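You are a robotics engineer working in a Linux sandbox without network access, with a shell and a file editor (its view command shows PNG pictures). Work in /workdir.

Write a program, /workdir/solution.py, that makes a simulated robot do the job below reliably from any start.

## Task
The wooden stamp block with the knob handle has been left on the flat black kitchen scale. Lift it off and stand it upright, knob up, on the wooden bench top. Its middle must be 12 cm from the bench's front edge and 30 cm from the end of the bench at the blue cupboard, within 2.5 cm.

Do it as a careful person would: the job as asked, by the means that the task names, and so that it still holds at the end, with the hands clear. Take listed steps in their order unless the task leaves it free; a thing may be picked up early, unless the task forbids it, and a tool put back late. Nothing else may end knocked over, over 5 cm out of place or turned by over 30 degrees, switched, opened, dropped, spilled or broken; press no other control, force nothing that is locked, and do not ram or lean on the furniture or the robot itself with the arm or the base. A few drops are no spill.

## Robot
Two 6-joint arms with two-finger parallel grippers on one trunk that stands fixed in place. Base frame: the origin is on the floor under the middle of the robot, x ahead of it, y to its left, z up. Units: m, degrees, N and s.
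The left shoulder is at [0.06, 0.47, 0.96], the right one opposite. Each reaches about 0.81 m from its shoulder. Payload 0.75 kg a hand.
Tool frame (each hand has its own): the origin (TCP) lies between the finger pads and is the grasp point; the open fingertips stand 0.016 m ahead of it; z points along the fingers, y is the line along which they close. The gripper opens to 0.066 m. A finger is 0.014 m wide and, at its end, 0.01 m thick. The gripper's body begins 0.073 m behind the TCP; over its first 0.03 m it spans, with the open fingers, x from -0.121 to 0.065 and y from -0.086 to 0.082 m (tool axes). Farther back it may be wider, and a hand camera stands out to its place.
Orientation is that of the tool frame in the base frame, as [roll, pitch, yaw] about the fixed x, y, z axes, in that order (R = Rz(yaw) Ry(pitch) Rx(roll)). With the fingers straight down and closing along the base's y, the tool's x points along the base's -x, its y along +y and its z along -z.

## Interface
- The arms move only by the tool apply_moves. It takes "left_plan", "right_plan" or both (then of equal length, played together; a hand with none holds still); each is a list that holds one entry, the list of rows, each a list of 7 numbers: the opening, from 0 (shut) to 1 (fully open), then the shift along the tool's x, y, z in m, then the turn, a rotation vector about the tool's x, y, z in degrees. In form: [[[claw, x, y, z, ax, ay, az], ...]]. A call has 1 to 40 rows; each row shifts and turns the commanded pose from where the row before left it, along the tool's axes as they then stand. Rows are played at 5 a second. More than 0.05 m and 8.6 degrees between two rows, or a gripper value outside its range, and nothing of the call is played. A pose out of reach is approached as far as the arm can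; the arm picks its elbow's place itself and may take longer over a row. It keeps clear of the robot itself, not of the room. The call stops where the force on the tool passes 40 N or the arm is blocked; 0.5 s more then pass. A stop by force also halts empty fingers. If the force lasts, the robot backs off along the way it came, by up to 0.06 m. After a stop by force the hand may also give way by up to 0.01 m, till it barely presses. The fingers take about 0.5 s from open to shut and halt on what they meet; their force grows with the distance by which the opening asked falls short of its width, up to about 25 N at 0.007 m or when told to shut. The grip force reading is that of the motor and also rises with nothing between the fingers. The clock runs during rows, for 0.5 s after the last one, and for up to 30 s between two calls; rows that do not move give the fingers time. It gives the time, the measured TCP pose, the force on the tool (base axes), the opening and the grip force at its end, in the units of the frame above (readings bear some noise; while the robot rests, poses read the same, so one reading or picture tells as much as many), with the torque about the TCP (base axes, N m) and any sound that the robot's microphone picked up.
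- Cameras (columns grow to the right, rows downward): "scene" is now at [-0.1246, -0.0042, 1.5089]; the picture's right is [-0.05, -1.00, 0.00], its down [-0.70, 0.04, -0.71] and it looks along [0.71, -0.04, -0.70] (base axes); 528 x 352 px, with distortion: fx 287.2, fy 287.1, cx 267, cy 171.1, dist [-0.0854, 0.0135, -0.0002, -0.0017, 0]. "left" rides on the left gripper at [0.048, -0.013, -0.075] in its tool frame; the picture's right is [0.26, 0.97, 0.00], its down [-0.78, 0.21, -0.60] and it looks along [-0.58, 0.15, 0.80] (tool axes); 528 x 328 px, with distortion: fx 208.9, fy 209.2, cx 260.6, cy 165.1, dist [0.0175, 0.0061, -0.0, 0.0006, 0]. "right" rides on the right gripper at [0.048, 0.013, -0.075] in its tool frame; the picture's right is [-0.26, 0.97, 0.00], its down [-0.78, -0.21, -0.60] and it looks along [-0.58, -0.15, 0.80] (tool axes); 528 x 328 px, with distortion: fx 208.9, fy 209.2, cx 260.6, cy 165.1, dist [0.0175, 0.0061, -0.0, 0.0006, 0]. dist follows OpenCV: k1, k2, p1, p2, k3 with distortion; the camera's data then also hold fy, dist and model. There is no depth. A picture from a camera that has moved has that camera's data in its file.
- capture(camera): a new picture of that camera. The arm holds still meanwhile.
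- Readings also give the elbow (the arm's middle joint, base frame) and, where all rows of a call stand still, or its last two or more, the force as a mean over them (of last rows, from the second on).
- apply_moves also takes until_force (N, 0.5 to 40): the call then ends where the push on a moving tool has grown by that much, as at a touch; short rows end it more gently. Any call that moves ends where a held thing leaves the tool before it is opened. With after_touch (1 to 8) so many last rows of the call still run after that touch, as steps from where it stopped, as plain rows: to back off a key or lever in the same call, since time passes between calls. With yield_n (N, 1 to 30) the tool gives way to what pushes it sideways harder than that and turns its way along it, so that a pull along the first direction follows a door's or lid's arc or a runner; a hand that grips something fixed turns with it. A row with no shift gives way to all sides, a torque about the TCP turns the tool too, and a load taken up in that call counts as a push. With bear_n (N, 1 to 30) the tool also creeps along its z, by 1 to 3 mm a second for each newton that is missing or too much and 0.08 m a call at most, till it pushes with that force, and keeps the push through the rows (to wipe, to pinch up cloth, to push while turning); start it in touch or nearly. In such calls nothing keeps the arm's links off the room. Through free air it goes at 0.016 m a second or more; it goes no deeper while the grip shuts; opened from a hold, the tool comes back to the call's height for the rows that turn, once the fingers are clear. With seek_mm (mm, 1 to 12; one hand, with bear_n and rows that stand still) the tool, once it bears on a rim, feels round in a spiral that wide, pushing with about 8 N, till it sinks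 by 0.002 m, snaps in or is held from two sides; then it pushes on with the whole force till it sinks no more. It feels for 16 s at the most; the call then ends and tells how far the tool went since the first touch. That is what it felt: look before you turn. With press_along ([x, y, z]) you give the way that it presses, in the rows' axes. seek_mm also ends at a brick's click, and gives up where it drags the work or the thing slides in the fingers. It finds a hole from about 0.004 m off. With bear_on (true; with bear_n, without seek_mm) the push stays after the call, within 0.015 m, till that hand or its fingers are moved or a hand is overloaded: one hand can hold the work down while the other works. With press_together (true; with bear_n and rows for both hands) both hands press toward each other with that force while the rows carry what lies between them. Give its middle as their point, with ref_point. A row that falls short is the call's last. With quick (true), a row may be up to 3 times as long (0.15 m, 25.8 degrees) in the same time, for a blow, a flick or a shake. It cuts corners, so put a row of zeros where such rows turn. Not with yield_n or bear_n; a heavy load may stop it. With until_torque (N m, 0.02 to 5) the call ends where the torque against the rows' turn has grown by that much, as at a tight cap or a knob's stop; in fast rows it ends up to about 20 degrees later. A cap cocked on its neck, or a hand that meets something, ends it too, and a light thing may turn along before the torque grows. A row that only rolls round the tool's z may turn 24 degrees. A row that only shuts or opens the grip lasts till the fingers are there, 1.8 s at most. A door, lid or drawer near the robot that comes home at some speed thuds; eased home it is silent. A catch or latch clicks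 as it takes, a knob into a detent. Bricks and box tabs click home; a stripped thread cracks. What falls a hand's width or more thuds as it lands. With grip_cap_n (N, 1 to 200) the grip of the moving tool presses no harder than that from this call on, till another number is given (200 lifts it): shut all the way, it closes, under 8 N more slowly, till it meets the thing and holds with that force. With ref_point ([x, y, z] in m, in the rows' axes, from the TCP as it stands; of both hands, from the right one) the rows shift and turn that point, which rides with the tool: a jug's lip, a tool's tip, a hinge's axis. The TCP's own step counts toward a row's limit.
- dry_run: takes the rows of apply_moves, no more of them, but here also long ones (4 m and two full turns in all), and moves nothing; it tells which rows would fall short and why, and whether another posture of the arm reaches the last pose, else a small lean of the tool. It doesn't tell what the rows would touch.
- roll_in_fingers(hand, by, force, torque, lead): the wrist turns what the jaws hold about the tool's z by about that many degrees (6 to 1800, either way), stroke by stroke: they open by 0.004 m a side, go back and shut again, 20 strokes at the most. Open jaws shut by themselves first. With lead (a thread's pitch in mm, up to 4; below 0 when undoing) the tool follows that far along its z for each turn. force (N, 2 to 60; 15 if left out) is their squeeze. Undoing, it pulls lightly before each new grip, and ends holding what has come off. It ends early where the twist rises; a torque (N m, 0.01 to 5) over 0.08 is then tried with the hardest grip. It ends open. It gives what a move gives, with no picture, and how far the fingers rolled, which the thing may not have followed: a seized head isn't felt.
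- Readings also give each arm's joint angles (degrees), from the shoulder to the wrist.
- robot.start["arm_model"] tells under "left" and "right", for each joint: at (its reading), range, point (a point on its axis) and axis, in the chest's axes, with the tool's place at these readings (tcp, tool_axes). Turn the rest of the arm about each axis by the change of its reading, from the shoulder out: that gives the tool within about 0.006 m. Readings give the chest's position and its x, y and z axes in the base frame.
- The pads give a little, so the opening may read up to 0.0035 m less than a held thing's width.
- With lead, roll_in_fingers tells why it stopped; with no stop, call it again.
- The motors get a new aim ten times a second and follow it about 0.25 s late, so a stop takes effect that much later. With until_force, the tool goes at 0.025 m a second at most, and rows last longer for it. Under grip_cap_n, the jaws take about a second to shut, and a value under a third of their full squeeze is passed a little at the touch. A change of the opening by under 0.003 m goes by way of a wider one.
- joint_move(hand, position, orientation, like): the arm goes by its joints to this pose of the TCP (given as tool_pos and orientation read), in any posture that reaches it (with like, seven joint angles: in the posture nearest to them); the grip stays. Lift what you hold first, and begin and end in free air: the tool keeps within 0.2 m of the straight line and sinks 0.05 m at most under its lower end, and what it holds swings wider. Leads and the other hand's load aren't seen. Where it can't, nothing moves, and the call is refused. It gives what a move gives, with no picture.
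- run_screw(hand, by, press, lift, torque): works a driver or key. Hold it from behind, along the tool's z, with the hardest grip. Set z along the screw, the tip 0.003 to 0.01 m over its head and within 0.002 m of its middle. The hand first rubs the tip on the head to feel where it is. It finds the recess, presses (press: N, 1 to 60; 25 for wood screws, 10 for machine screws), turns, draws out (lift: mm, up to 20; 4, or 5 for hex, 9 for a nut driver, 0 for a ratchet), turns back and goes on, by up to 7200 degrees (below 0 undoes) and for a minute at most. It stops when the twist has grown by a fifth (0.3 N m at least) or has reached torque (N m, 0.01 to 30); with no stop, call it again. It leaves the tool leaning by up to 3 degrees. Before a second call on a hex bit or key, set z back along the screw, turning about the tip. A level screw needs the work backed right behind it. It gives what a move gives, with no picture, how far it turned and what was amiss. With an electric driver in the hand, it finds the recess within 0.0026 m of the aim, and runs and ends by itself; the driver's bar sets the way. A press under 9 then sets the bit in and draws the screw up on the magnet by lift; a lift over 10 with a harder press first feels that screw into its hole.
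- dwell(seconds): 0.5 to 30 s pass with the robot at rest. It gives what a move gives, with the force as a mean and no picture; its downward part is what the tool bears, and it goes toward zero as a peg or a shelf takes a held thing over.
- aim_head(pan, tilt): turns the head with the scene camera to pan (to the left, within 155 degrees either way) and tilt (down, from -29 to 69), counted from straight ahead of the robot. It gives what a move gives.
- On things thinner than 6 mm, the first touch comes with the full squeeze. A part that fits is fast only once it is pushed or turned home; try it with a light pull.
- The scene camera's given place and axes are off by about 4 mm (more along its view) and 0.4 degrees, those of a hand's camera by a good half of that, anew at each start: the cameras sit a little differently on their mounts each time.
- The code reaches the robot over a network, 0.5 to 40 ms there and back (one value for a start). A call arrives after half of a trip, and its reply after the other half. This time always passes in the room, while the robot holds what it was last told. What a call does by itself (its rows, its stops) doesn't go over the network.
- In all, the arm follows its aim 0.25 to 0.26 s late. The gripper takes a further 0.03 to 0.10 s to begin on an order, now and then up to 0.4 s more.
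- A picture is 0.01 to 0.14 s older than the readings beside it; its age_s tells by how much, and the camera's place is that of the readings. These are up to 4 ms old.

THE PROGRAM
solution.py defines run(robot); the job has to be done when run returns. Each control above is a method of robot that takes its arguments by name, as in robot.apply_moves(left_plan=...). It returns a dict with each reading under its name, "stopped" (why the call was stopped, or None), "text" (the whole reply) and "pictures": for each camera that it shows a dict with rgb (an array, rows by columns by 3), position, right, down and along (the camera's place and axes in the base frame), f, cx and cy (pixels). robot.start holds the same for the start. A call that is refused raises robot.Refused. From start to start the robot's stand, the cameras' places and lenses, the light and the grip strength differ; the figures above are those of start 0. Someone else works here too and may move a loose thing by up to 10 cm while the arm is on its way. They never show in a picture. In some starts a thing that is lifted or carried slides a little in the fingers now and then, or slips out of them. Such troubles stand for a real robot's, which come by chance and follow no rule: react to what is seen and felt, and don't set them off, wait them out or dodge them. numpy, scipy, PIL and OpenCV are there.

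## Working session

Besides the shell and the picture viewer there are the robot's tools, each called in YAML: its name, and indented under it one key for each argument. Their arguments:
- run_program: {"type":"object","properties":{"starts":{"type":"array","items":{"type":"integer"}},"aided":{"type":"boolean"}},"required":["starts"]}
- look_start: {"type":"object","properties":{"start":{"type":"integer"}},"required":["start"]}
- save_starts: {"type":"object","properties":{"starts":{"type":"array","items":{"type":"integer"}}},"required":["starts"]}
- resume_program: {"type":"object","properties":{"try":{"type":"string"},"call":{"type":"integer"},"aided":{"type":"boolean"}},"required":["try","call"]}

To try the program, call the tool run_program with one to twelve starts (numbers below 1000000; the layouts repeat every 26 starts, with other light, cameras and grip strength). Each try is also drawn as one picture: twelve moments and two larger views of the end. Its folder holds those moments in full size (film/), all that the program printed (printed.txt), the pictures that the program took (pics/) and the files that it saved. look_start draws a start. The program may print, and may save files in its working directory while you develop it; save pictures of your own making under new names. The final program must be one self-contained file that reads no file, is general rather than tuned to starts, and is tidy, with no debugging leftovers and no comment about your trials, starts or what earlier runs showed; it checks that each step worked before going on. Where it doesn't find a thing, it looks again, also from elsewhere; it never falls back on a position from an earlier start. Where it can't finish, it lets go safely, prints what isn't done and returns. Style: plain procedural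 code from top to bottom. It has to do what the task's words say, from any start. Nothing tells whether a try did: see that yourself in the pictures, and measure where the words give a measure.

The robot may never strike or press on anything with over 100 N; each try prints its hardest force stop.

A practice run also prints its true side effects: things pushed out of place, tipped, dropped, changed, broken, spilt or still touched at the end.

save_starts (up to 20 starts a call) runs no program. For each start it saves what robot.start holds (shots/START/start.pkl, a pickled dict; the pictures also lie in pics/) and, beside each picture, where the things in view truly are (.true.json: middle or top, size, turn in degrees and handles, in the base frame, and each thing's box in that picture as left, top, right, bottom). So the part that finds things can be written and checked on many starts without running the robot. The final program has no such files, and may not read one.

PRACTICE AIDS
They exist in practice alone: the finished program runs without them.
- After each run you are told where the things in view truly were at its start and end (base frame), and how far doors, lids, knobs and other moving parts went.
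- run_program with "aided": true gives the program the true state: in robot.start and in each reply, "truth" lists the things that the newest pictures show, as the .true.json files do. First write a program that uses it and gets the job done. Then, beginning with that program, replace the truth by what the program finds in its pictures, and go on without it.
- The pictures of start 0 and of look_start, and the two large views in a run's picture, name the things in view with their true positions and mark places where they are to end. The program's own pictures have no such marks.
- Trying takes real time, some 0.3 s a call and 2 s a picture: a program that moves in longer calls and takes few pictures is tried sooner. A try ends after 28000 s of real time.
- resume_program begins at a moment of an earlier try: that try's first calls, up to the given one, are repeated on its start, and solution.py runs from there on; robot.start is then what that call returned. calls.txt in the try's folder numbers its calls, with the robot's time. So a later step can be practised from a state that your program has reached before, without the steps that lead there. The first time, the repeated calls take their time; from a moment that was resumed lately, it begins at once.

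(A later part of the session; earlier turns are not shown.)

run_program:
  starts: [112,113,114,115,116,117,118,119,120,121,122,123]

```text
start 112: the program ran to its end; ended at 32 s after 29 calls; force stops 0; side effects: none; picture: runs/020_start112/film.png
truly, at the start (base frame, m): rubber stamp middle [0.462, 0.2, 0.957], turned 0.0 degrees; packing bench top top [0.619, 0.4, 0.9], turned -90.0 degrees; kitchen scale tare button middle [0.358, 0.145, 0.919], slid to -0.0 (shut 0.0, open 0.002); kitchen scale middle [0.444, 0.2, 0.909], turned -90.0 degrees; lot card middle [0.384, 0.43, 0.901], turned -90.0 degrees; large sizing ring middle [0.66, 0.136, 0.949], turned 0.0 degrees; right packing bench drawer middle [0.492, 0.071, 0.778], slid to 0.0 (shut 0.0, open 0.415); small onion middle [0.657, -0.094, 0.938], turned 0.0 degrees; onion middle [0.666, -0.024, 0.941], turned 0.0 degrees; onion middle [0.664, -0.191, 0.939], turned 0.0 degrees
truly, at the end (base frame, m): rubber stamp middle [0.419, -0.048, 0.939], turned -20.0 degrees; packing bench top top [0.619, 0.4, 0.9], turned -90.0 degrees; lot card middle [0.384, 0.43, 0.901], turned -90.0 degrees; lot card middle [0.394, 0.58, 0.901], turned -86.0 degrees; kitchen scale middle [0.444, 0.2, 0.909], turned -90.0 degrees; kitchen scale tare button middle [0.358, 0.145, 0.919], slid to -0.0 (shut 0.0, open 0.002); ink pad middle [0.584, 0.54, 0.908], turned 0.0 degrees
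truly, parts that move: kitchen scale tare button slides from 0 (shut) to 2 (open) mm: -0 at the start, -0 to -0 on the way, -0 at the end; right packing bench drawer slides from 0 (shut) to 415 (open) mm: 0 at the start, 0 to 0 on the way, 0 at the end
Done: the stamp stands 12.0 cm from the front edge and 30.1 cm from the end at the cupboard.

start 113: the program ran to its end; ended at 33 s after 29 calls; force stops 0; side effects: none; picture: runs/020_start113/film.png
truly, at the start (base frame, m): rubber stamp middle [0.512, 0.2, 0.957], turned 0.0 degrees; packing bench top top [0.669, 0.4, 0.9], turned -90.0 degrees; kitchen scale tare button middle [0.408, 0.145, 0.919], slid to -0.0 (shut 0.0, open 0.002); lot card middle [0.444, 0.58, 0.901], turned -86.0 degrees; lot card middle [0.434, 0.43, 0.901], turned -90.0 degrees; kitchen scale middle [0.494, 0.2, 0.909], turned -90.0 degrees; right packing bench drawer middle [0.542, 0.071, 0.778], slid to 0.0 (shut 0.0, open 0.415)
truly, at the end (base frame, m): rubber stamp middle [0.466, -0.049, 0.939], turned -21.0 degrees; packing bench top top [0.669, 0.4, 0.9], turned -90.0 degrees; lot card middle [0.434, 0.43, 0.901], turned -90.0 degrees; lot card middle [0.444, 0.58, 0.901], turned -86.0 degrees; kitchen scale tare button middle [0.408, 0.145, 0.919], slid to -0.0 (shut 0.0, open 0.002); kitchen scale middle [0.494, 0.2, 0.909], turned -90.0 degrees; ink pad middle [0.634, 0.54, 0.908], turned 0.0 degrees
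truly, parts that move: kitchen scale tare button slides from 0 (shut) to 2 (open) mm: -0 at the start, -0 to -0 on the way, -0 at the end; right packing bench drawer slides from 0 (shut) to 415 (open) mm: 0 at the start, 0 to 0 on the way, 0 at the end
Done: the stamp stands 11.6 cm from the front edge and 29.8 cm from the end at the cupboard.

start 114: the program ran to its end; ended at 32 s after 30 calls; force stops 0; side effects: none; picture: runs/020_start114/film.png
truly, at the start (base frame, m): rubber stamp middle [0.462, 0.2, 0.957], turned 0.0 degrees; packing bench top top [0.619, 0.4, 0.9], turned -90.0 degrees; kitchen scale middle [0.444, 0.2, 0.909], turned -90.0 degrees; kitchen scale tare button middle [0.358, 0.145, 0.919], slid to -0.0 (shut 0.0, open 0.002); lot card middle [0.384, 0.43, 0.901], turned -90.0 degrees; lot card middle [0.394, 0.58, 0.901], turned -86.0 degrees; large sizing ring middle [0.66, 0.136, 0.949], turned 0.0 degrees; marker pen middle [0.674, 0.3, 0.909], turned -82.0 degrees; ink pad middle [0.584, 0.54, 0.908], turned 0.0 degrees; right packing bench drawer middle [0.492, 0.071, 0.778], slid to 0.0 (shut 0.0, open 0.415); small onion middle [0.657, -0.094, 0.938], turned 0.0 degrees; onion middle [0.666, -0.024, 0.941], turned 0.0 degrees; onion middle [0.664, -0.191, 0.939], turned 0.0 degrees
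truly, at the end (base frame, m): rubber stamp middle [0.427, -0.045, 0.939], turned -21.0 degrees; packing bench top top [0.619, 0.4, 0.9], turned -90.0 degrees; lot card middle [0.384, 0.43, 0.901], turned -90.0 degrees; lot card middle [0.394, 0.58, 0.901], turned -86.0 degrees; kitchen scale middle [0.444, 0.2, 0.909], turned -90.0 degrees; kitchen scale tare button middle [0.358, 0.145, 0.919], slid to -0.0 (shut 0.0, open 0.002); ink pad middle [0.584, 0.54, 0.908], turned 0.0 degrees
truly, parts that move: kitchen scale tare button slides from 0 (shut) to 2 (open) mm: -0 at the start, -0 to -0 on the way, -0 at the end; right packing bench drawer slides from 0 (shut) to 415 (open) mm: 0 at the start, 0 to 0 on the way, 0 at the end
Done: the stamp stands 12.7 cm from the front edge and 30.4 cm from the end at the cupboard.

start 115: the program ran to its end; ended at 33 s after 29 calls; force stops 0; side effects: none; picture: runs/020_start115/film.png
truly, at the start (base frame, m): rubber stamp middle [0.462, 0.2, 0.957], turned 0.0 degrees; packing bench top top [0.619, 0.4, 0.9], turned -90.0 degrees; kitchen scale middle [0.444, 0.2, 0.909], turned -90.0 degrees; kitchen scale tare button middle [0.358, 0.145, 0.919], slid to -0.0 (shut 0.0, open 0.002); lot card middle [0.384, 0.43, 0.901], turned -90.0 degrees; large sizing ring middle [0.66, 0.136, 0.949], turned 0.0 degrees; lot card middle [0.394, 0.58, 0.901], turned -86.0 degrees; marker pen middle [0.674, 0.3, 0.909], turned -82.0 degrees; ink pad middle [0.584, 0.54, 0.908], turned 0.0 degrees; right packing bench drawer middle [0.492, 0.071, 0.778], slid to 0.0 (shut 0.0, open 0.415); small onion middle [0.657, -0.094, 0.938], turned 0.0 degrees; onion middle [0.666, -0.024, 0.941],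 turned 0.0 degrees; onion middle [0.664, -0.191, 0.939], turned 0.0 degrees; pen middle [0.754, 0.46, 0.905], turned -78.0 degrees; onion middle [0.716, -0.143, 0.942], turned 0.0 degrees
truly, at the end (base frame, m): rubber stamp middle [0.419, -0.053, 0.939], turned -22.0 degrees; packing bench top top [0.619, 0.4, 0.9], turned -90.0 degrees; lot card middle [0.384, 0.43, 0.901], turned -90.0 degrees; lot card middle [0.394, 0.58, 0.901], turned -86.0 degrees; kitchen scale middle [0.444, 0.2, 0.909], turned -90.0 degrees; ink pad middle [0.584, 0.54, 0.908], turned 0.0 degrees
truly, parts that move: kitchen scale tare button slides from 0 (shut) to 2 (open) mm: -0 at the start, -0 to -0 on the way, -0 at the end; right packing bench drawer slides from 0 (shut) to 415 (open) mm: 0 at the start, 0 to 0 on the way, 0 at the end
Done: the stamp stands 11.9 cm from the front edge and 29.5 cm from the end at the cupboard.

start 116: the program ran to its end; ended at 31 s after 29 calls; force stops 0; side effects: none; picture: runs/020_start116/film.png
truly, at the start (base frame, m): rubber stamp middle [0.462, 0.2, 0.957], turned 0.0 degrees; packing bench top top [0.619, 0.4, 0.9], turned -90.0 degrees; lot card middle [0.394, 0.58, 0.901], turned -86.0 degrees; kitchen scale tare button middle [0.358, 0.145, 0.919], slid to -0.0 (shut 0.0, open 0.002); microfibre cloth middle [0.485, 0.969, 0.903]; kitchen scale middle [0.444, 0.2, 0.909], turned -90.0 degrees; left packing bench drawer middle [0.492, 0.729, 0.778], slid to 0.0 (shut 0.0, open 0.415); lot card middle [0.384, 0.43, 0.901], turned -90.0 degrees; right packing bench drawer middle [0.492, 0.071, 0.778], slid to 0.0 (shut 0.0, open 0.415); small onion middle [0.657, -0.094, 0.938], turned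 0.0 degrees; onion middle [0.666, -0.024, 0.941], turned 0.0 degrees; scrubbing brush middle [0.674, 0.733, 0.942], turned -90.0 degrees; ink pad middle [0.584, 0.54, 0.908], turned 0.0 degrees; onion middle [0.664, -0.191, 0.939], turned 0.0 degrees
truly, at the end (base frame, m): rubber stamp middle [0.422, -0.046, 0.939], turned -21.0 degrees; packing bench top top [0.619, 0.4, 0.9], turned -90.0 degrees; lot card middle [0.384, 0.43, 0.901], turned -90.0 degrees; lot card middle [0.394, 0.58, 0.901], turned -86.0 degrees; kitchen scale middle [0.444, 0.2, 0.909], turned -90.0 degrees; kitchen scale tare button middle [0.358, 0.145, 0.919], slid to -0.0 (shut 0.0, open 0.002); ink pad middle [0.584, 0.54, 0.908], turned 0.0 degrees
truly, parts that move: kitchen scale tare button slides from 0 (shut) to 2 (open) mm: -0 at the start, -0 to -0 on the way, -0 at the end; left packing bench drawer slides from 0 (shut) to 415 (open) mm: 0 at the start, 0 to 0 on the way, 0 at the end; right packing bench drawer slides from 0 (shut) to 415 (open) mm: 0 at the start, 0 to 0 on the way, 0 at the end
Done: the stamp stands 12.2 cm from the front edge and 30.3 cm from the end at the cupboard.

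start 117: the program ran to its end; ended at 32 s after 29 calls; force stops 0; side effects: none; picture: runs/020_start117/film.png
truly, at the start (base frame, m): rubber stamp middle [0.462, 0.2, 0.957], turned 0.0 degrees; packing bench top top [0.619, 0.4, 0.9], turned -90.0 degrees; lot card middle [0.394, 0.58, 0.901], turned -86.0 degrees; kitchen scale tare button middle [0.358, 0.145, 0.919], slid to -0.0 (shut 0.0, open 0.002); microfibre cloth middle [0.485, 0.969, 0.903]; left packing bench drawer middle [0.492, 0.729, 0.778], slid to 0.0 (shut 0.0, open 0.415); kitchen scale middle [0.444, 0.2, 0.909], turned -90.0 degrees; lot card middle [0.384, 0.43, 0.901], turned -90.0 degrees; scrubbing brush middle [0.674, 0.733, 0.942], turned -90.0 degrees; small onion middle [0.657, -0.094, 0.938], turned 0.0 degrees; right packing bench drawer middle [0.492, 0.071, 0.778], slid to 0.0 (shut 0.0, open 0.415); ink pad middle [0.584, 0.54, 0.908], turned 0.0 degrees; onion middle [0.666, -0.024, 0.941], turned 0.0 degrees; onion middle [0.664, -0.191, 0.939], turned 0.0 degrees
truly, at the end (base frame, m): rubber stamp middle [0.42, -0.048, 0.939], turned -21.0 degrees; packing bench top top [0.619, 0.4, 0.9], turned -90.0 degrees; lot card middle [0.384, 0.43, 0.901], turned -90.0 degrees; lot card middle [0.394, 0.58, 0.901], turned -86.0 degrees; kitchen scale middle [0.444, 0.2, 0.909], turned -90.0 degrees; ink pad middle [0.584, 0.54, 0.908], turned 0.0 degrees
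truly, parts that move: kitchen scale tare button slides from 0 (shut) to 2 (open) mm: -0 at the start, -0 to -0 on the way, -0 at the end; left packing bench drawer slides from 0 (shut) to 415 (open) mm: 0 at the start, 0 to 0 on the way, 0 at the end; right packing bench drawer slides from 0 (shut) to 415 (open) mm: 0 at the start, 0 to 0 on the way, 0 at the end
Done: the stamp stands 12.1 cm from the front edge and 30.1 cm from the end at the cupboard.

start 118: the program ran to its end; ended at 33 s after 30 calls; force stops 0; side effects: none; picture: runs/020_start118/film.png
truly, at the start (base frame, m): rubber stamp middle [0.462, 0.2, 0.957], turned 0.0 degrees; packing bench top top [0.619, 0.4, 0.9], turned -90.0 degrees; kitchen scale tare button middle [0.358, 0.145, 0.919], slid to -0.0 (shut 0.0, open 0.002); kitchen scale middle [0.444, 0.2, 0.909], turned -90.0 degrees; lot card middle [0.384, 0.43, 0.901], turned -90.0 degrees; large sizing ring middle [0.66, 0.136, 0.949], turned 0.0 degrees; right packing bench drawer middle [0.492, 0.071, 0.778], slid to 0.0 (shut 0.0, open 0.415); marker pen middle [0.674, 0.3, 0.909], turned -82.0 degrees; lot card middle [0.394, 0.58, 0.901], turned -86.0 degrees; small onion middle [0.657, -0.094, 0.938], turned 0.0 degrees; ink pad middle [0.584, 0.54, 0.908], turned 0.0 degrees; onion middle [0.666, -0.024, 0.941], turned 0.0 degrees; onion middle [0.664, -0.191, 0.939], turned 0.0 degrees
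truly, at the end (base frame, m): rubber stamp middle [0.411, -0.06, 0.939], turned -19.0 degrees; packing bench top top [0.619, 0.4, 0.9], turned -90.0 degrees; lot card middle [0.384, 0.43, 0.901], turned -90.0 degrees; lot card middle [0.394, 0.58, 0.901], turned -86.0 degrees; kitchen scale middle [0.444, 0.2, 0.909], turned -90.0 degrees; ink pad middle [0.584, 0.54, 0.908], turned 0.0 degrees
truly, parts that move: kitchen scale tare button slides from 0 (shut) to 2 (open) mm: -0 at the start, -0 to -0 on the way, -0 at the end; right packing bench drawer slides from 0 (shut) to 415 (open) mm: 0 at the start, 0 to 0 on the way, 0 at the end
Done: the stamp stands 11.3 cm from the front edge and 29.2 cm from the end at the cupboard.

start 119: the program ran to its end; ended at 32 s after 30 calls; force stops 0; side effects: none; picture: runs/020_start119/film.png
truly, at the start (base frame, m): rubber stamp middle [0.462, 0.2, 0.957], turned 0.0 degrees; packing bench top top [0.619, 0.4, 0.9], turned -90.0 degrees; kitchen scale tare button middle [0.358, 0.145, 0.919], slid to -0.0 (shut 0.0, open 0.002); kitchen scale middle [0.444, 0.2, 0.909], turned -90.0 degrees; lot card middle [0.384, 0.43, 0.901], turned -90.0 degrees; large sizing ring middle [0.66, 0.136, 0.949], turned 0.0 degrees; right packing bench drawer middle [0.492, 0.071, 0.778], slid to 0.0 (shut 0.0, open 0.415); marker pen middle [0.674, 0.3, 0.909], turned -82.0 degrees; lot card middle [0.394, 0.58, 0.901], turned -86.0 degrees; small onion middle [0.657, -0.094, 0.938], turned 0.0 degrees; ink pad middle [0.584, 0.54, 0.908], turned 0.0 degrees; onion middle [0.666, -0.024, 0.941], turned 0.0 degrees; onion middle [0.664, -0.191, 0.939], turned 0.0 degrees
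truly, at the end (base frame, m): rubber stamp middle [0.423, -0.049, 0.939], turned -21.0 degrees; packing bench top top [0.619, 0.4, 0.9], turned -90.0 degrees; lot card middle [0.384, 0.43, 0.901], turned -90.0 degrees; lot card middle [0.394, 0.58, 0.901], turned -86.0 degrees; kitchen scale middle [0.444, 0.2, 0.909], turned -90.0 degrees; ink pad middle [0.584, 0.54, 0.908], turned 0.0 degrees
truly, parts that move: kitchen scale tare button slides from 0 (shut) to 2 (open) mm: -0 at the start, -0 to -0 on the way, -0 at the end; right packing bench drawer slides from 0 (shut) to 415 (open) mm: 0 at the start, 0 to 0 on the way, 0 at the end
Done: the stamp stands 12.4 cm from the front edge and 30.2 cm from the end at the cupboard.

start 120: the program ran to its end; ended at 32 s after 29 calls; force stops 0; side effects: none; picture: runs/020_start120/film.png
truly, at the start (base frame, m): rubber stamp middle [0.462, 0.2, 0.957], turned 0.0 degrees; packing bench top top [0.619, 0.4, 0.9], turned -90.0 degrees; kitchen scale middle [0.444, 0.2, 0.909], turned -90.0 degrees; kitchen scale tare button middle [0.358, 0.145, 0.919], slid to -0.0 (shut 0.0, open 0.002); lot card middle [0.384, 0.43, 0.901], turned -90.0 degrees; large sizing ring middle [0.66, 0.136, 0.949], turned 0.0 degrees; marker pen middle [0.674, 0.3, 0.909], turned -82.0 degrees; right packing bench drawer middle [0.492, 0.071, 0.778], slid to 0.0 (shut 0.0, open 0.415); lot card middle [0.394, 0.58, 0.901], turned -86.0 degrees; ink pad middle [0.584, 0.54, 0.908], turned 0.0 degrees; small onion middle [0.657, -0.094, 0.938], turned 0.0 degrees; onion middle [0.666, -0.024, 0.941], turned 0.0 degrees; onion middle [0.664, -0.191, 0.939], turned 0.0 degrees; onion middle [0.732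, 0.02, 0.944], turned 0.0 degrees
truly, at the end (base frame, m): rubber stamp middle [0.415, -0.046, 0.939], turned -21.0 degrees; packing bench top top [0.619, 0.4, 0.9], turned -90.0 degrees; lot card middle [0.384, 0.43, 0.901], turned -90.0 degrees; lot card middle [0.394, 0.58, 0.901], turned -86.0 degrees; kitchen scale middle [0.444, 0.2, 0.909], turned -90.0 degrees; ink pad middle [0.584, 0.54, 0.908], turned 0.0 degrees
truly, parts that move: kitchen scale tare button slides from 0 (shut) to 2 (open) mm: -0 at the start, -0 to -0 on the way, -0 at the end; right packing bench drawer slides from 0 (shut) to 415 (open) mm: 0 at the start, 0 to 0 on the way, 0 at the end
Done: the stamp stands 11.4 cm from the front edge and 29.9 cm from the end at the cupboard.

start 121: the program ran to its end; ended at 32 s after 30 calls; force stops 0; side effects: none; picture: runs/020_start121/film.png
truly, at the start (base frame, m): rubber stamp middle [0.462, 0.2, 0.957], turned 0.0 degrees; packing bench top top [0.619, 0.4, 0.9], turned -90.0 degrees; kitchen scale tare button middle [0.358, 0.145, 0.919], slid to -0.0 (shut 0.0, open 0.002); kitchen scale middle [0.444, 0.2, 0.909], turned -90.0 degrees; lot card middle [0.384, 0.43, 0.901], turned -90.0 degrees; large sizing ring middle [0.66, 0.136, 0.949], turned 0.0 degrees; right packing bench drawer middle [0.492, 0.071, 0.778], slid to 0.0 (shut 0.0, open 0.415); marker pen middle [0.674, 0.3, 0.909], turned -82.0 degrees; lot card middle [0.394, 0.58, 0.901], turned -86.0 degrees; small onion middle [0.657, -0.094, 0.938], turned 0.0 degrees; ink pad middle [0.584, 0.54, 0.908], turned 0.0 degrees; onion middle [0.666, -0.024, 0.941], turned 0.0 degrees; onion middle [0.664, -0.191, 0.939], turned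 0.0 degrees
truly, at the end (base frame, m): rubber stamp middle [0.419, -0.055, 0.939], turned -22.0 degrees; packing bench top top [0.619, 0.4, 0.9], turned -90.0 degrees; lot card middle [0.384, 0.43, 0.901], turned -90.0 degrees; lot card middle [0.394, 0.58, 0.901], turned -86.0 degrees; kitchen scale middle [0.444, 0.2, 0.909], turned -90.0 degrees; ink pad middle [0.584, 0.54, 0.908], turned 0.0 degrees
truly, parts that move: kitchen scale tare button slides from 0 (shut) to 2 (open) mm: -0 at the start, -0 to -0 on the way, -0 at the end; right packing bench drawer slides from 0 (shut) to 415 (open) mm: 0 at the start, 0 to 0 on the way, 0 at the end
Done: the stamp stands 12.2 cm from the front edge and 29.6 cm from the end at the cupboard.

start 122: the program ran to its end; ended at 33 s after 29 calls; force stops 0; side effects: none; picture: runs/020_start122/film.png
truly, at the start (base frame, m): rubber stamp middle [0.462, 0.2, 0.957], turned 0.0 degrees; packing bench top top [0.619, 0.4, 0.9], turned -90.0 degrees; kitchen scale tare button middle [0.358, 0.145, 0.919], slid to -0.0 (shut 0.0, open 0.002); kitchen scale middle [0.444, 0.2, 0.909], turned -90.0 degrees; lot card middle [0.384, 0.43, 0.901], turned -90.0 degrees; large sizing ring middle [0.66, 0.136, 0.949], turned 0.0 degrees; right packing bench drawer middle [0.492, 0.071, 0.778], slid to 0.0 (shut 0.0, open 0.415); lot card middle [0.394, 0.58, 0.901], turned -86.0 degrees; marker pen middle [0.674, 0.3, 0.909], turned -82.0 degrees; small onion middle [0.657, -0.094, 0.938], turned 0.0 degrees; onion middle [0.666, -0.024, 0.941], turned 0.0 degrees; ink pad middle [0.584, 0.54, 0.908], turned 0.0 degrees; onion middle [0.664, -0.191, 0.939], turned 0.0 degrees
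truly, at the end (base frame, m): rubber stamp middle [0.422, -0.052, 0.939], turned -22.0 degrees; packing bench top top [0.619, 0.4, 0.9], turned -90.0 degrees; lot card middle [0.384, 0.43, 0.901], turned -90.0 degrees; lot card middle [0.394, 0.58, 0.901], turned -86.0 degrees; kitchen scale middle [0.444, 0.2, 0.909], turned -90.0 degrees; kitchen scale tare button middle [0.358, 0.145, 0.919], slid to -0.0 (shut 0.0, open 0.002); ink pad middle [0.584, 0.54, 0.908], turned 0.0 degrees
truly, parts that move: kitchen scale tare button slides from 0 (shut) to 2 (open) mm: -0 at the start, -0 to -0 on the way, -0 at the end; right packing bench drawer slides from 0 (shut) to 415 (open) mm: 0 at the start, 0 to 0 on the way, 0 at the end
Done: the stamp stands 12.4 cm from the front edge and 29.9 cm from the end at the cupboard.

start 123: the program ran to its end; ended at 32 s after 29 calls; force stops 0; side effects: none; picture: runs/020_start123/film.png
truly, at the start (base frame, m): rubber stamp middle [0.462, 0.2, 0.957], turned 0.0 degrees; packing bench top top [0.619, 0.4, 0.9], turned -90.0 degrees; kitchen scale tare button middle [0.358, 0.145, 0.919], slid to -0.0 (shut 0.0, open 0.002); kitchen scale middle [0.444, 0.2, 0.909], turned -90.0 degrees; lot card middle [0.384, 0.43, 0.901], turned -90.0 degrees; large sizing ring middle [0.66, 0.136, 0.949], turned 0.0 degrees; right packing bench drawer middle [0.492, 0.071, 0.778], slid to 0.0 (shut 0.0, open 0.415); small onion middle [0.657, -0.094, 0.938], turned 0.0 degrees; onion middle [0.666, -0.024, 0.941], turned 0.0 degrees; onion middle [0.664, -0.191, 0.939], turned 0.0 degrees
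truly, at the end (base frame, m): rubber stamp middle [0.414, -0.054, 0.939], turned -22.0 degrees; packing bench top top [0.619, 0.4, 0.9], turned -90.0 degrees; lot card middle [0.384, 0.43, 0.901], turned -90.0 degrees; lot card middle [0.394, 0.58, 0.901], turned -86.0 degrees; kitchen scale middle [0.444, 0.2, 0.909], turned -90.0 degrees; ink pad middle [0.584, 0.54, 0.908], turned 0.0 degrees
truly, parts that move: kitchen scale tare button slides from 0 (shut) to 2 (open) mm: -0 at the start, -0 to -0 on the way, -0 at the end; right packing bench drawer slides from 0 (shut) to 415 (open) mm: 0 at the start, 0 to 0 on the way, 0 at the end
Done: the stamp stands 11.6 cm from the front edge and 29.7 cm from the end at the cupboard.
```

```bash
cd /workdir && md5sum solution.py dev/main.py && wc -l solution.py && ls runs | tail -15
```

```text
cb1d7b64866163183232edf73a4be4d6  solution.py
cb1d7b64866163183232edf73a4be4d6  dev/main.py
653 solution.py
019_start109
019_start110
019_start111
020_start112
020_start113
020_start114
020_start115
020_start116
020_start117
020_start118
020_start119
020_start120
020_start121
020_start122
020_start123
```

```bash
cd /workdir && cat solution.py | head -420
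```

```text
"""Take the wooden stamp off the kitchen scale and stand it at a measured spot on the bench."""
import cv2
import numpy as np
from scipy.ndimage import binary_dilation, binary_fill_holes
from scipy.optimize import least_squares
from scipy.spatial.transform import Rotation

# The job (m).
FROM_FRONT = 0.12
FROM_END = 0.30
AIMED_WITHIN = 0.012
ALLOWED_WITHIN = 0.025
ATTEMPTS = 10
RIGHTING_PLACE = (0.09, 0.32)  # for a fallen stamp: from the front and from the end, in easy reach of both arms

# Sizes of the furniture and the things (m).
BENCH_HEIGHT = 0.90
SLAB_THICKNESS = 0.04
SCALE_HEIGHT = 0.018
KNOB_HEIGHT = 0.061
KNOB_WIDTH = 0.030
LABEL_WIDTH = 0.011  # the white label on the block's side, which can cut the stamp's colour in two
BLOCK = (0.0595, 0.0274, 0.0064, 0.0171)  # length, width, lower and upper face of the wood
NECK = ((0.0171, 0.0086), (0.0372, 0.0066))  # (height, radius)
KNOB = ((0.0372, 0.0066), (0.0589, 0.0151), (0.0678, 0.0144), (0.0725, 0.0109), (0.078, 0.0))

# The robot (m, degrees).
WRIST_TO_TCP = 0.20
WRIST_REACH = 0.572
WRIST_TWIST = 75
CLEARANCE = 0.035  # under the carried stamp
SAG = 0.010  # by which the soft arm may stay below its command
REST = {"left": (0.27, 0.44, 1.12), "right": (0.22, -0.40, 1.12)}
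HEAD_VIEWS = ((0, 48), (-15, 44), (15, 44), (0, 58), (-30, 50), (30, 50))
HAND_VIEWS = {"left": ((0.36, 0.25, 1.12), (0.36, 0.12, 1.12)), "right": ((0.34, -0.10, 1.12),)}

UP = np.array([0.0, 0.0, 1.0])
NOT_THERE = "the hand did not find the stamp where it had been seen"


# ---------------------------------------------------------------- geometry

def turn(vector):
    return Rotation.from_rotvec(vector).as_matrix()


def heading_of(vector):
    return np.degrees(np.arctan2(vector[1], vector[0]))


def wrapped(angle):
    return (angle + 180) % 360 - 180


def leaning(heading, lean, roll=0):
    """Tool axes with the fingers pointing down, rolled about themselves and swung by `lean` toward `heading`."""
    return Rotation.from_euler("zyz", [roll, 180 - lean, heading], degrees=True).as_matrix()


def camera_axes(pic):
    return np.array([pic["right"], pic["down"], pic["along"]], float)


def lens(pic):
    matrix = np.array([[pic["f"], 0, pic["cx"]], [0, pic["fy"], pic["cy"]], [0, 0, 1]], float)
    return matrix, np.array(pic["dist"], float)


def to_pixels(pic, points):
    """Pixels of base-frame points; points outside the lens's field land far off the picture."""
    local = (np.reshape(points, (-1, 3)) - pic["position"]) @ camera_axes(pic).T
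    pixels = cv2.projectPoints(local, np.zeros(3), np.zeros(3), *lens(pic))[0][:, 0]
    pixels[np.hypot(local[:, 0], local[:, 1]) > 1.7 * local[:, 2]] = -1e4
    return pixels


def undistorted(pic, pixels):
    return cv2.undistortPoints(np.reshape(pixels, (-1, 1, 2)).astype(float), *lens(pic))[:, 0]


def on_level(pic, pixels, height):
    """Where the rays through these pixels meet the level plane at that height."""
    flat = undistorted(pic, pixels)
    rays = np.c_[flat, np.ones(len(flat))] @ camera_axes(pic)
    return pic["position"] + rays * (height - pic["position"][2]) / np.minimum(rays[:, 2:], -1e-3)


def sample(pic, image, points):
    """Values of an image at those of the base-frame points that lie in the picture."""
    u, v = to_pixels(pic, points).round().astype(int).T
    inside = (u >= 0) & (u < image.shape[1]) & (v >= 0) & (v < image.shape[0])
    return image[v[inside], u[inside]]


def disc(centre, radii):
    angles = np.linspace(0, 2 * np.pi, 24, endpoint=False)
    circle = np.c_[np.cos(angles), np.sin(angles), np.zeros(24)]
    return np.vstack([centre + radius * circle for radius in radii])


# ---------------------------------------------------------------- the bench

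def fit_line(points, across):
    """The straight edge among 2D points that faces about along `across`: normal, offset, its points."""
    best = np.zeros(len(points), bool)
    for angle in np.radians(heading_of(across) + np.arange(-25, 25.1, 0.5)):
        offsets = points @ [np.cos(angle), np.sin(angle)]
        counts, edges = np.histogram(offsets, np.arange(-2, 2, 0.004))
        near = np.abs(offsets - edges[np.argmax(counts[:-1] + counts[1:]) + 1]) < 0.005
        if near.sum() > best.sum():
            best = near
    if best.sum() < 20:
        return None
    middle = points[best].mean(0)
    normal = np.linalg.svd(points[best] - middle, full_matrices=False)[2][1]
    normal *= np.sign(normal @ across)
    return normal, normal @ middle, points[best]


def fit_bench(pic, rgb, top):
    """The corner and the directions of the bench, if the bright region `top` has the outline of its top."""
    # The sharp line at the front is the lower edge of the slab; at the end it is the upper one.
    columns = np.flatnonzero(top.any(0) & ~top[-1])
    lowest = top.shape[0] - 0.5 - np.argmax(top[::-1, columns], axis=0)
    rows = np.flatnonzero(top.any(1) & ~top[:, -8:].any(1))
    last = top.shape[1] - 0.5 - np.argmax(top[rows, ::-1], axis=1)
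    beyond = rgb[rows, last.astype(int) + 6].astype(float)
    at_blue = beyond[:, 2] > 1.15 * beyond[:, 0]
    if len(columns) < 20 or at_blue.sum() < 20:
        return None
    front = fit_line(on_level(pic, np.c_[columns, lowest], BENCH_HEIGHT - SLAB_THICKNESS)[:, :2], [1, 0])
    if front is None:
        return None
    inward, front_offset, front_points = front
    along = np.array([-inward[1], inward[0]])
    side = on_level(pic, np.c_[last, rows][at_blue], BENCH_HEIGHT)[:, :2]
    depth = side @ inward - front_offset
    end = fit_line(side[(depth > 0.01) & (depth < 0.30)], along)
    if end is None or abs(end[0] @ inward) > 0.08 or np.ptp(front_points @ along) < 0.35:
        return None
    corner = front_offset * inward + np.median(end[2] @ along) * along
    return {"corner": np.r_[corner, BENCH_HEIGHT], "inward": np.r_[inward, 0], "along": np.r_[along, 0]}


def find_bench(pic):
    """The bench's front corner at the blue cupboard, and its directions inward and along the front."""
    rgb = cv2.GaussianBlur(pic["rgb"], (0, 0), 0.7)
    red = np.ascontiguousarray(rgb[..., 0])
    level, _ = cv2.threshold(red, 0, 255, cv2.THRESH_OTSU)
    bright = ((red > level) & (red > rgb[..., 2])).astype(np.uint8)
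    bright = cv2.morphologyEx(bright, cv2.MORPH_OPEN, np.ones((3, 3), np.uint8))
    _, labels, stats, _ = cv2.connectedComponentsWithStats(bright)
    for label in 1 + np.argsort(-stats[1:, cv2.CC_STAT_AREA])[:3]:
        bench = fit_bench(pic, rgb, labels == label)
        if bench is not None:
            return bench
    return None


def bench_point(bench, from_front, from_end):
    return (bench["corner"] + np.multiply.outer(from_front, bench["inward"])
            + np.multiply.outer(from_end, bench["along"]))


def bench_measures(bench, point):
    offset = point - bench["corner"]
    return np.array([offset @ bench["inward"], offset @ bench["along"]])


def colour_maps(pic, bench):
    """Pixel maps, all taken against the bench's colour.

    "wooden" tells how like the stamp's wood a pixel is (0 to 1), "whole" the same for its wood or its red sole,
    which shows when it lies. "dark" marks what may be the scale, "white" what may be the stamp's label.
    """
    rgb = cv2.GaussianBlur(pic["rgb"].astype(np.float32), (0, 0), 0.7)
    wood = sample(pic, rgb, bench_point(bench, *np.mgrid[0:0.32:0.006, 0.02:0.8:0.006]))
    wood = wood[wood[:, 0] > wood[:, 2]]
    if len(wood) < 30:
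        nothing = np.zeros(rgb.shape[:2])
        return {"wooden": nothing, "whole": nothing, "dark": nothing == 0, "white": nothing > 0}
    wood = wood[wood[:, 1] > 0.8 * np.percentile(wood[:, 1], 85)]
    red, green, blue = np.moveaxis(rgb / np.median(wood, axis=0), 2, 0)
    warmer = red - blue - np.interp(red + blue, (0.65, 1.25, 2.5), (0.02, 0.136, 0.246))  # less is asked in shade
    hue = (green - blue) / np.maximum(red - blue, 1e-3)  # 0 is red, 1 is yellow
    wooden = np.clip(0.5 + warmer / (0.06 * (red + blue + 0.3)), 0, 1) * (hue > 0.18) * (hue < 0.85)
    rubber = np.clip(10 * (red - green) / (red + green + 0.1) - 0.4, 0, 1)
    whole = np.maximum(wooden, rubber)
    white = binary_dilation((red > 0.6) & (blue > 1.08 * red)) & (whole < 0.5)
    return {"wooden": wooden, "whole": whole, "dark": red < 0.55, "white": white}


def dark_share(pic, maps, points):
    """The share of these points, apart from those behind the stamp, that look dark like the scale."""
    likeness, dark = sample(pic, maps["whole"], points), sample(pic, maps["dark"], points)
    return dark[likeness < 0.5].sum() / max(1, (likeness < 0.5).sum())


# ---------------------------------------------------------------- the stamp
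# A stamp pose is (knob, axes): the middle of the knob, and axes with z from the block to the knob.

def stamp_parts():
    """Corner points of the block, the neck and the knob, about the middle of the knob."""
    length, width, lower, upper = BLOCK
    block = np.array([[x * length / 2, y * width / 2, z] for x in (-1, 1) for y in (-1, 1) for z in (lower, upper)])
    turned = [np.vstack([disc(height * UP, [radius])[::2] for height, radius in part]) for part in (NECK, KNOB)]
    return [part - KNOB_HEIGHT * UP for part in [block] + turned]


PARTS = stamp_parts()
SOLE = PARTS[0][::2] - BLOCK[2] * UP
CORNERS = np.vstack(PARTS + [SOLE])


def stands(axes):
    return axes[2, 2] > 0.7


def knob_height(axes):
    """How high the middle of the knob is over the lowest point of a stamp with these axes."""
    return -(CORNERS @ axes[2]).min()


def outline_distance(pic, flat, pose):
    """Distance in pixels of undistorted picture points from the stamp's outline, negative inside."""
    view = camera_axes(pic)
    distance = np.full(len(flat), np.inf)
    for part in PARTS:
        local = (part @ pose[1].T + pose[0] - pic["position"]) @ view.T
        seen = local[:, :2] / np.maximum(local[:, 2:], 0.01)
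        hull = seen[cv2.convexHull(seen.astype(np.float32), returnPoints=False)[:, 0]]
        edges = np.roll(hull, -1, axis=0) - hull
        normals = edges[:, ::-1] * [1, -1] / (np.linalg.norm(edges, axis=1, keepdims=True) + 1e-12)
        distance = np.minimum(distance, (flat @ normals.T - (normals * hull).sum(1)).max(1))
    return distance * pic["f"]


def patches(likeness, gap):
    """The stamp-coloured patches of a picture, each as an array of pixels; pieces `gap` pixels apart count as one."""
    solid = binary_fill_holes(cv2.morphologyEx((likeness > 0.5).astype(np.uint8), cv2.MORPH_CLOSE, np.ones((3, 3))))
    _, labels = cv2.connectedComponents(cv2.dilate(solid.astype(np.uint8), np.ones((int(gap) + 1,) * 2)))
    labels *= solid
    return [np.argwhere(labels == i)[:, ::-1] for i in np.flatnonzero(np.bincount(labels.ravel()) >= 40) if i]


def fit_stamp(pic, likeness, unclear, patch, pose, freedom):
    """Fit the stamp's outline to a patch, beginning at `pose`; returns the overlap (0 to 1) and the pose.

    `freedom` tells how far the pose is expected to be off, along (m) and about (degrees) the base axes.
    Pixels marked in `unclear` count neither for nor against the fit.
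    """
    size = np.sqrt(len(patch))
    low = np.maximum(patch.min(0) - int(0.6 * size), 0)
    high = np.minimum(patch.max(0) + int(0.6 * size), np.array(likeness.shape[::-1]) - 1)
    stride = max(1, int(size / 28))
    v, u = np.mgrid[low[1]:high[1] + 1:stride, low[0]:high[0] + 1:stride].reshape(2, -1)
    v, u = v[~unclear[v, u]], u[~unclear[v, u]]
    own = np.zeros(likeness.shape, np.uint8)
    own[patch[:, 1], patch[:, 0]] = 1
    kernel = np.ones((5, 5), np.uint8)
    target = np.maximum(likeness * cv2.dilate(own, kernel), cv2.erode(own, kernel)).astype(np.float32)
    flat = undistorted(pic, np.c_[u, v])
    scale = np.r_[freedom[:3], np.radians(freedom[3:])]
    free = np.flatnonzero(scale)

    def moved(values):
        change = np.zeros(6)
        change[free] = values * scale[free]
        return pose[0] + change[:3], turn(change[3:]) @ pose[1]

    def misfit(values, points, wanted, softness):
        drawn = np.clip(0.5 - outline_distance(pic, points, moved(values)) / softness, 0, 1)
        return np.r_[drawn - wanted, 0.7 * values]

    values = np.zeros(len(free))
    for softness in (0.5 * size, max(0.15 * size, 2.5), 2.0 + stride):
        wanted = cv2.GaussianBlur(target, (0, 0), softness / 3.5)[v, u]
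        distance = outline_distance(pic, flat, moved(values))
        used = np.flatnonzero((np.abs(distance) < 1.2 * softness) | ((distance < 0) != (wanted > 0.5)))
        used = used[::1 + len(used) // 900]
        values = least_squares(misfit, values, args=(flat[used], wanted[used], softness),
                               ftol=1e-3, max_nfev=12).x
    drawn, seen = outline_distance(pic, flat, moved(values)) < 0, target[v, u] > 0.5
    return (drawn & seen).sum() / max(1, (drawn | seen).sum()), moved(values)


def resting_ways():
    """The ways in which the stamp can rest, as (axes, bonus). The bonus settles outlines that look alike."""
    upright = [(turn(np.radians(yaw) * UP), 0.03) for yaw in range(0, 180, 45)]
    on_long_side, on_short_side = turn(np.radians([89, 0, 0])), turn(np.radians([0, 109, 0]))
    return upright + [(turn(np.radians(yaw) * UP) @ fallen, bonus) for yaw in range(0, 360, 45)
                      for fallen, bonus in ((on_long_side, 0.0), (on_short_side, -0.1))]


def find_stamp(pic, bench):
    """The stamp anywhere on the near part of the bench: its pose, whether it stands, and the height it rests on."""
    maps = colour_maps(pic, bench)
    best_score, best = 0.55, None
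    for patch in patches(maps["whole"], LABEL_WIDTH * pic["f"] / (pic["position"][2] - BENCH_HEIGHT)):
        middle = on_level(pic, patch.mean(0), BENCH_HEIGHT + 0.03)[0]
        area = len(patch) * (np.linalg.norm(middle - pic["position"]) / pic["f"]) ** 2
        from_front, from_end = bench_measures(bench, middle)
        wooden = maps["wooden"][patch[:, 1], patch[:, 0]].mean()
        if not (0.001 < area < 0.005 and wooden > 0.12 and -0.02 < from_front < 0.36 and 0 < from_end < 0.95):
            continue
        around = disc(on_level(pic, patch.mean(0), BENCH_HEIGHT + 0.04)[0] - 0.022 * UP, [0.03, 0.04])
        support = BENCH_HEIGHT + SCALE_HEIGHT * (dark_share(pic, maps, around) > 0.45)
        for axes, bonus in resting_ways():
            to_middle = -0.028 * axes[:, 2]
            knob = on_level(pic, patch.mean(0), support + knob_height(axes) + to_middle[2])[0] - to_middle
            likeness = maps["wooden" if stands(axes) else "whole"]
            score, pose = fit_stamp(pic, likeness, maps["white"], patch, (knob, axes), [0.02, 0.02, 0, 0, 0, 45])
            if score + bonus > best_score:
                best_score, best = score + bonus, {"pose": pose, "stands": stands(axes), "support": support}
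    return best


def refind_stamp(pic, bench, pose, within):
    """The stamp's pose in a hand's picture, if it is no farther than `within` from where it is expected."""
    maps = colour_maps(pic, bench)
    likeness, label = maps["wooden" if stands(pose[1]) else "whole"], maps["white"]
    grid = np.mgrid[0:likeness.shape[1]:3, 0:likeness.shape[0]:3].reshape(2, -1).T
    flat = undistorted(pic, grid)
    expected = flat[outline_distance(pic, flat, pose) < 0]
    if len(expected) < 10:
        return None
    view = camera_axes(pic)
    depth = (pose[0] - pic["position"]) @ view[2]
    best_score, best = 0.65, None
    for patch in patches(likeness, 2 if stands(pose[1]) else LABEL_WIDTH * pic["f"] / depth):
        shift = depth * (undistorted(pic, patch).mean(0) - expected.mean(0)) @ view[:2]
        if 0.4 < len(patch) / (9 * len(expected)) < 2.5 and np.linalg.norm(shift) < within + 0.01:
            score, found = fit_stamp(pic, likeness, label, patch, (pose[0] + shift, pose[1]), [0.02] * 3 + [8, 8, 20])
            if score > best_score and np.linalg.norm(found[0] - pose[0]) < within:
                best_score, best = score, found
    return best


def find_held_stamp(pic, bench, pose):
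    """The pose of the stamp between the fingers, which shade the sides of its knob."""
    maps = colour_maps(pic, bench)
    likeness, dark = maps["wooden"], maps["dark"]
    neck = to_pixels(pic, pose[0] - 0.02 * pose[1][:, 2])[0]
    found = [patch for patch in patches(likeness, 2)
             if len(patch) > 1500 and np.linalg.norm(patch - neck, axis=1).min() < 25]
    if not found:
        return None
    radius = 0.025 * pic["f"] / np.linalg.norm(pose[0] - pic["position"])
    v, u = np.indices(dark.shape)
    knob = to_pixels(pic, pose[0])[0]
    blue = pic["rgb"][..., 2] > 1.3 * pic["rgb"][..., 0]
    shaded = dark & ~blue & (likeness < 0.5) & (np.hypot(u - knob[0], v - knob[1]) < radius)
    score, pose = fit_stamp(pic, likeness, shaded | maps["white"], max(found, key=len), pose, [0.005] * 3 + [10] * 3)
    return pose if score > 0.75 else None


def picture(robot, camera):
    return robot.capture(camera=camera)["pictures"][camera]


# ---------------------------------------------------------------- the arms
# An arm is a dict: its commanded pose and opening (pos, rot, claw) and its readings (tcp, axes, width).

def note_readings(arm, reply):
    hand = arm["hand"]
    arm["tcp"] = np.array(reply[hand + "_tool_pos"])
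    arm["axes"] = Rotation.from_euler("xyz", reply[hand + "_orientation"], degrees=True).as_matrix()
    arm["width"] = reply[hand + "_gripper_width"]


def new_arm(robot, hand):
    shoulder = np.add(robot.start["chest position"], robot.start["arm_model"][hand]["point"][1])
    arm = {"hand": hand, "shoulder": shoulder, "claw": 1.0}
    note_readings(arm, robot.start)
    arm["pos"], arm["rot"] = arm["tcp"], arm["axes"]
    return arm


def follow(robot, arm, poses, step):
    """Command the hand through (position, axes) poses, `step` m a row; False if it was stopped."""
    rows = []
    for pos, rot in poses:
        swing = Rotation.from_matrix(arm["rot"].T @ rot).as_rotvec()
        count = max(1, int(np.ceil(max(np.linalg.norm(pos - arm["pos"]) / step, np.linalg.norm(swing) / 0.14))))
        for i in range(count):
            shift = (arm["rot"] @ turn(swing * i / count)).T @ (pos - arm["pos"]) / count
            rows.append([arm["claw"]] + shift.tolist() + np.degrees(swing / count).tolist())
        arm["pos"], arm["rot"] = pos, rot
    for first in range(0, len(rows), 40):
        reply = robot.apply_moves(**{arm["hand"] + "_plan": [rows[first:first + 40]]})
        note_readings(arm, reply)
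        if reply["stopped"]:
            arm["pos"], arm["rot"] = arm["tcp"], arm["axes"]
            return False
    return True


def move(robot, arm, pos, rot=None, step=0.03):
    return follow(robot, arm, [(pos, arm["rot"] if rot is None else rot)], step)


def move_onto(robot, arm, pos):
    """Move so that the reading, which trails the command, comes to `pos`."""
    return move(robot, arm, pos + arm["pos"] - arm["tcp"], step=0.012)


def set_claw(robot, arm, claw):
    arm["claw"] = claw
    return move(robot, arm, arm["pos"])


def holds_knob(arm):
    return arm["claw"] == 0 and 0.5 * KNOB_WIDTH < arm["width"] < 1.3 * KNOB_WIDTH


def go_to_rest(robot, arm):
    """Take a free hand to its resting place, out of the head's view of the bench; True if it got there."""
    hand, rest = arm["hand"], np.array(REST[arm["hand"]])
    try:
        note_readings(arm, robot.joint_move(hand=hand, position=rest.tolist(), orientation=[180, 0, 180],
```

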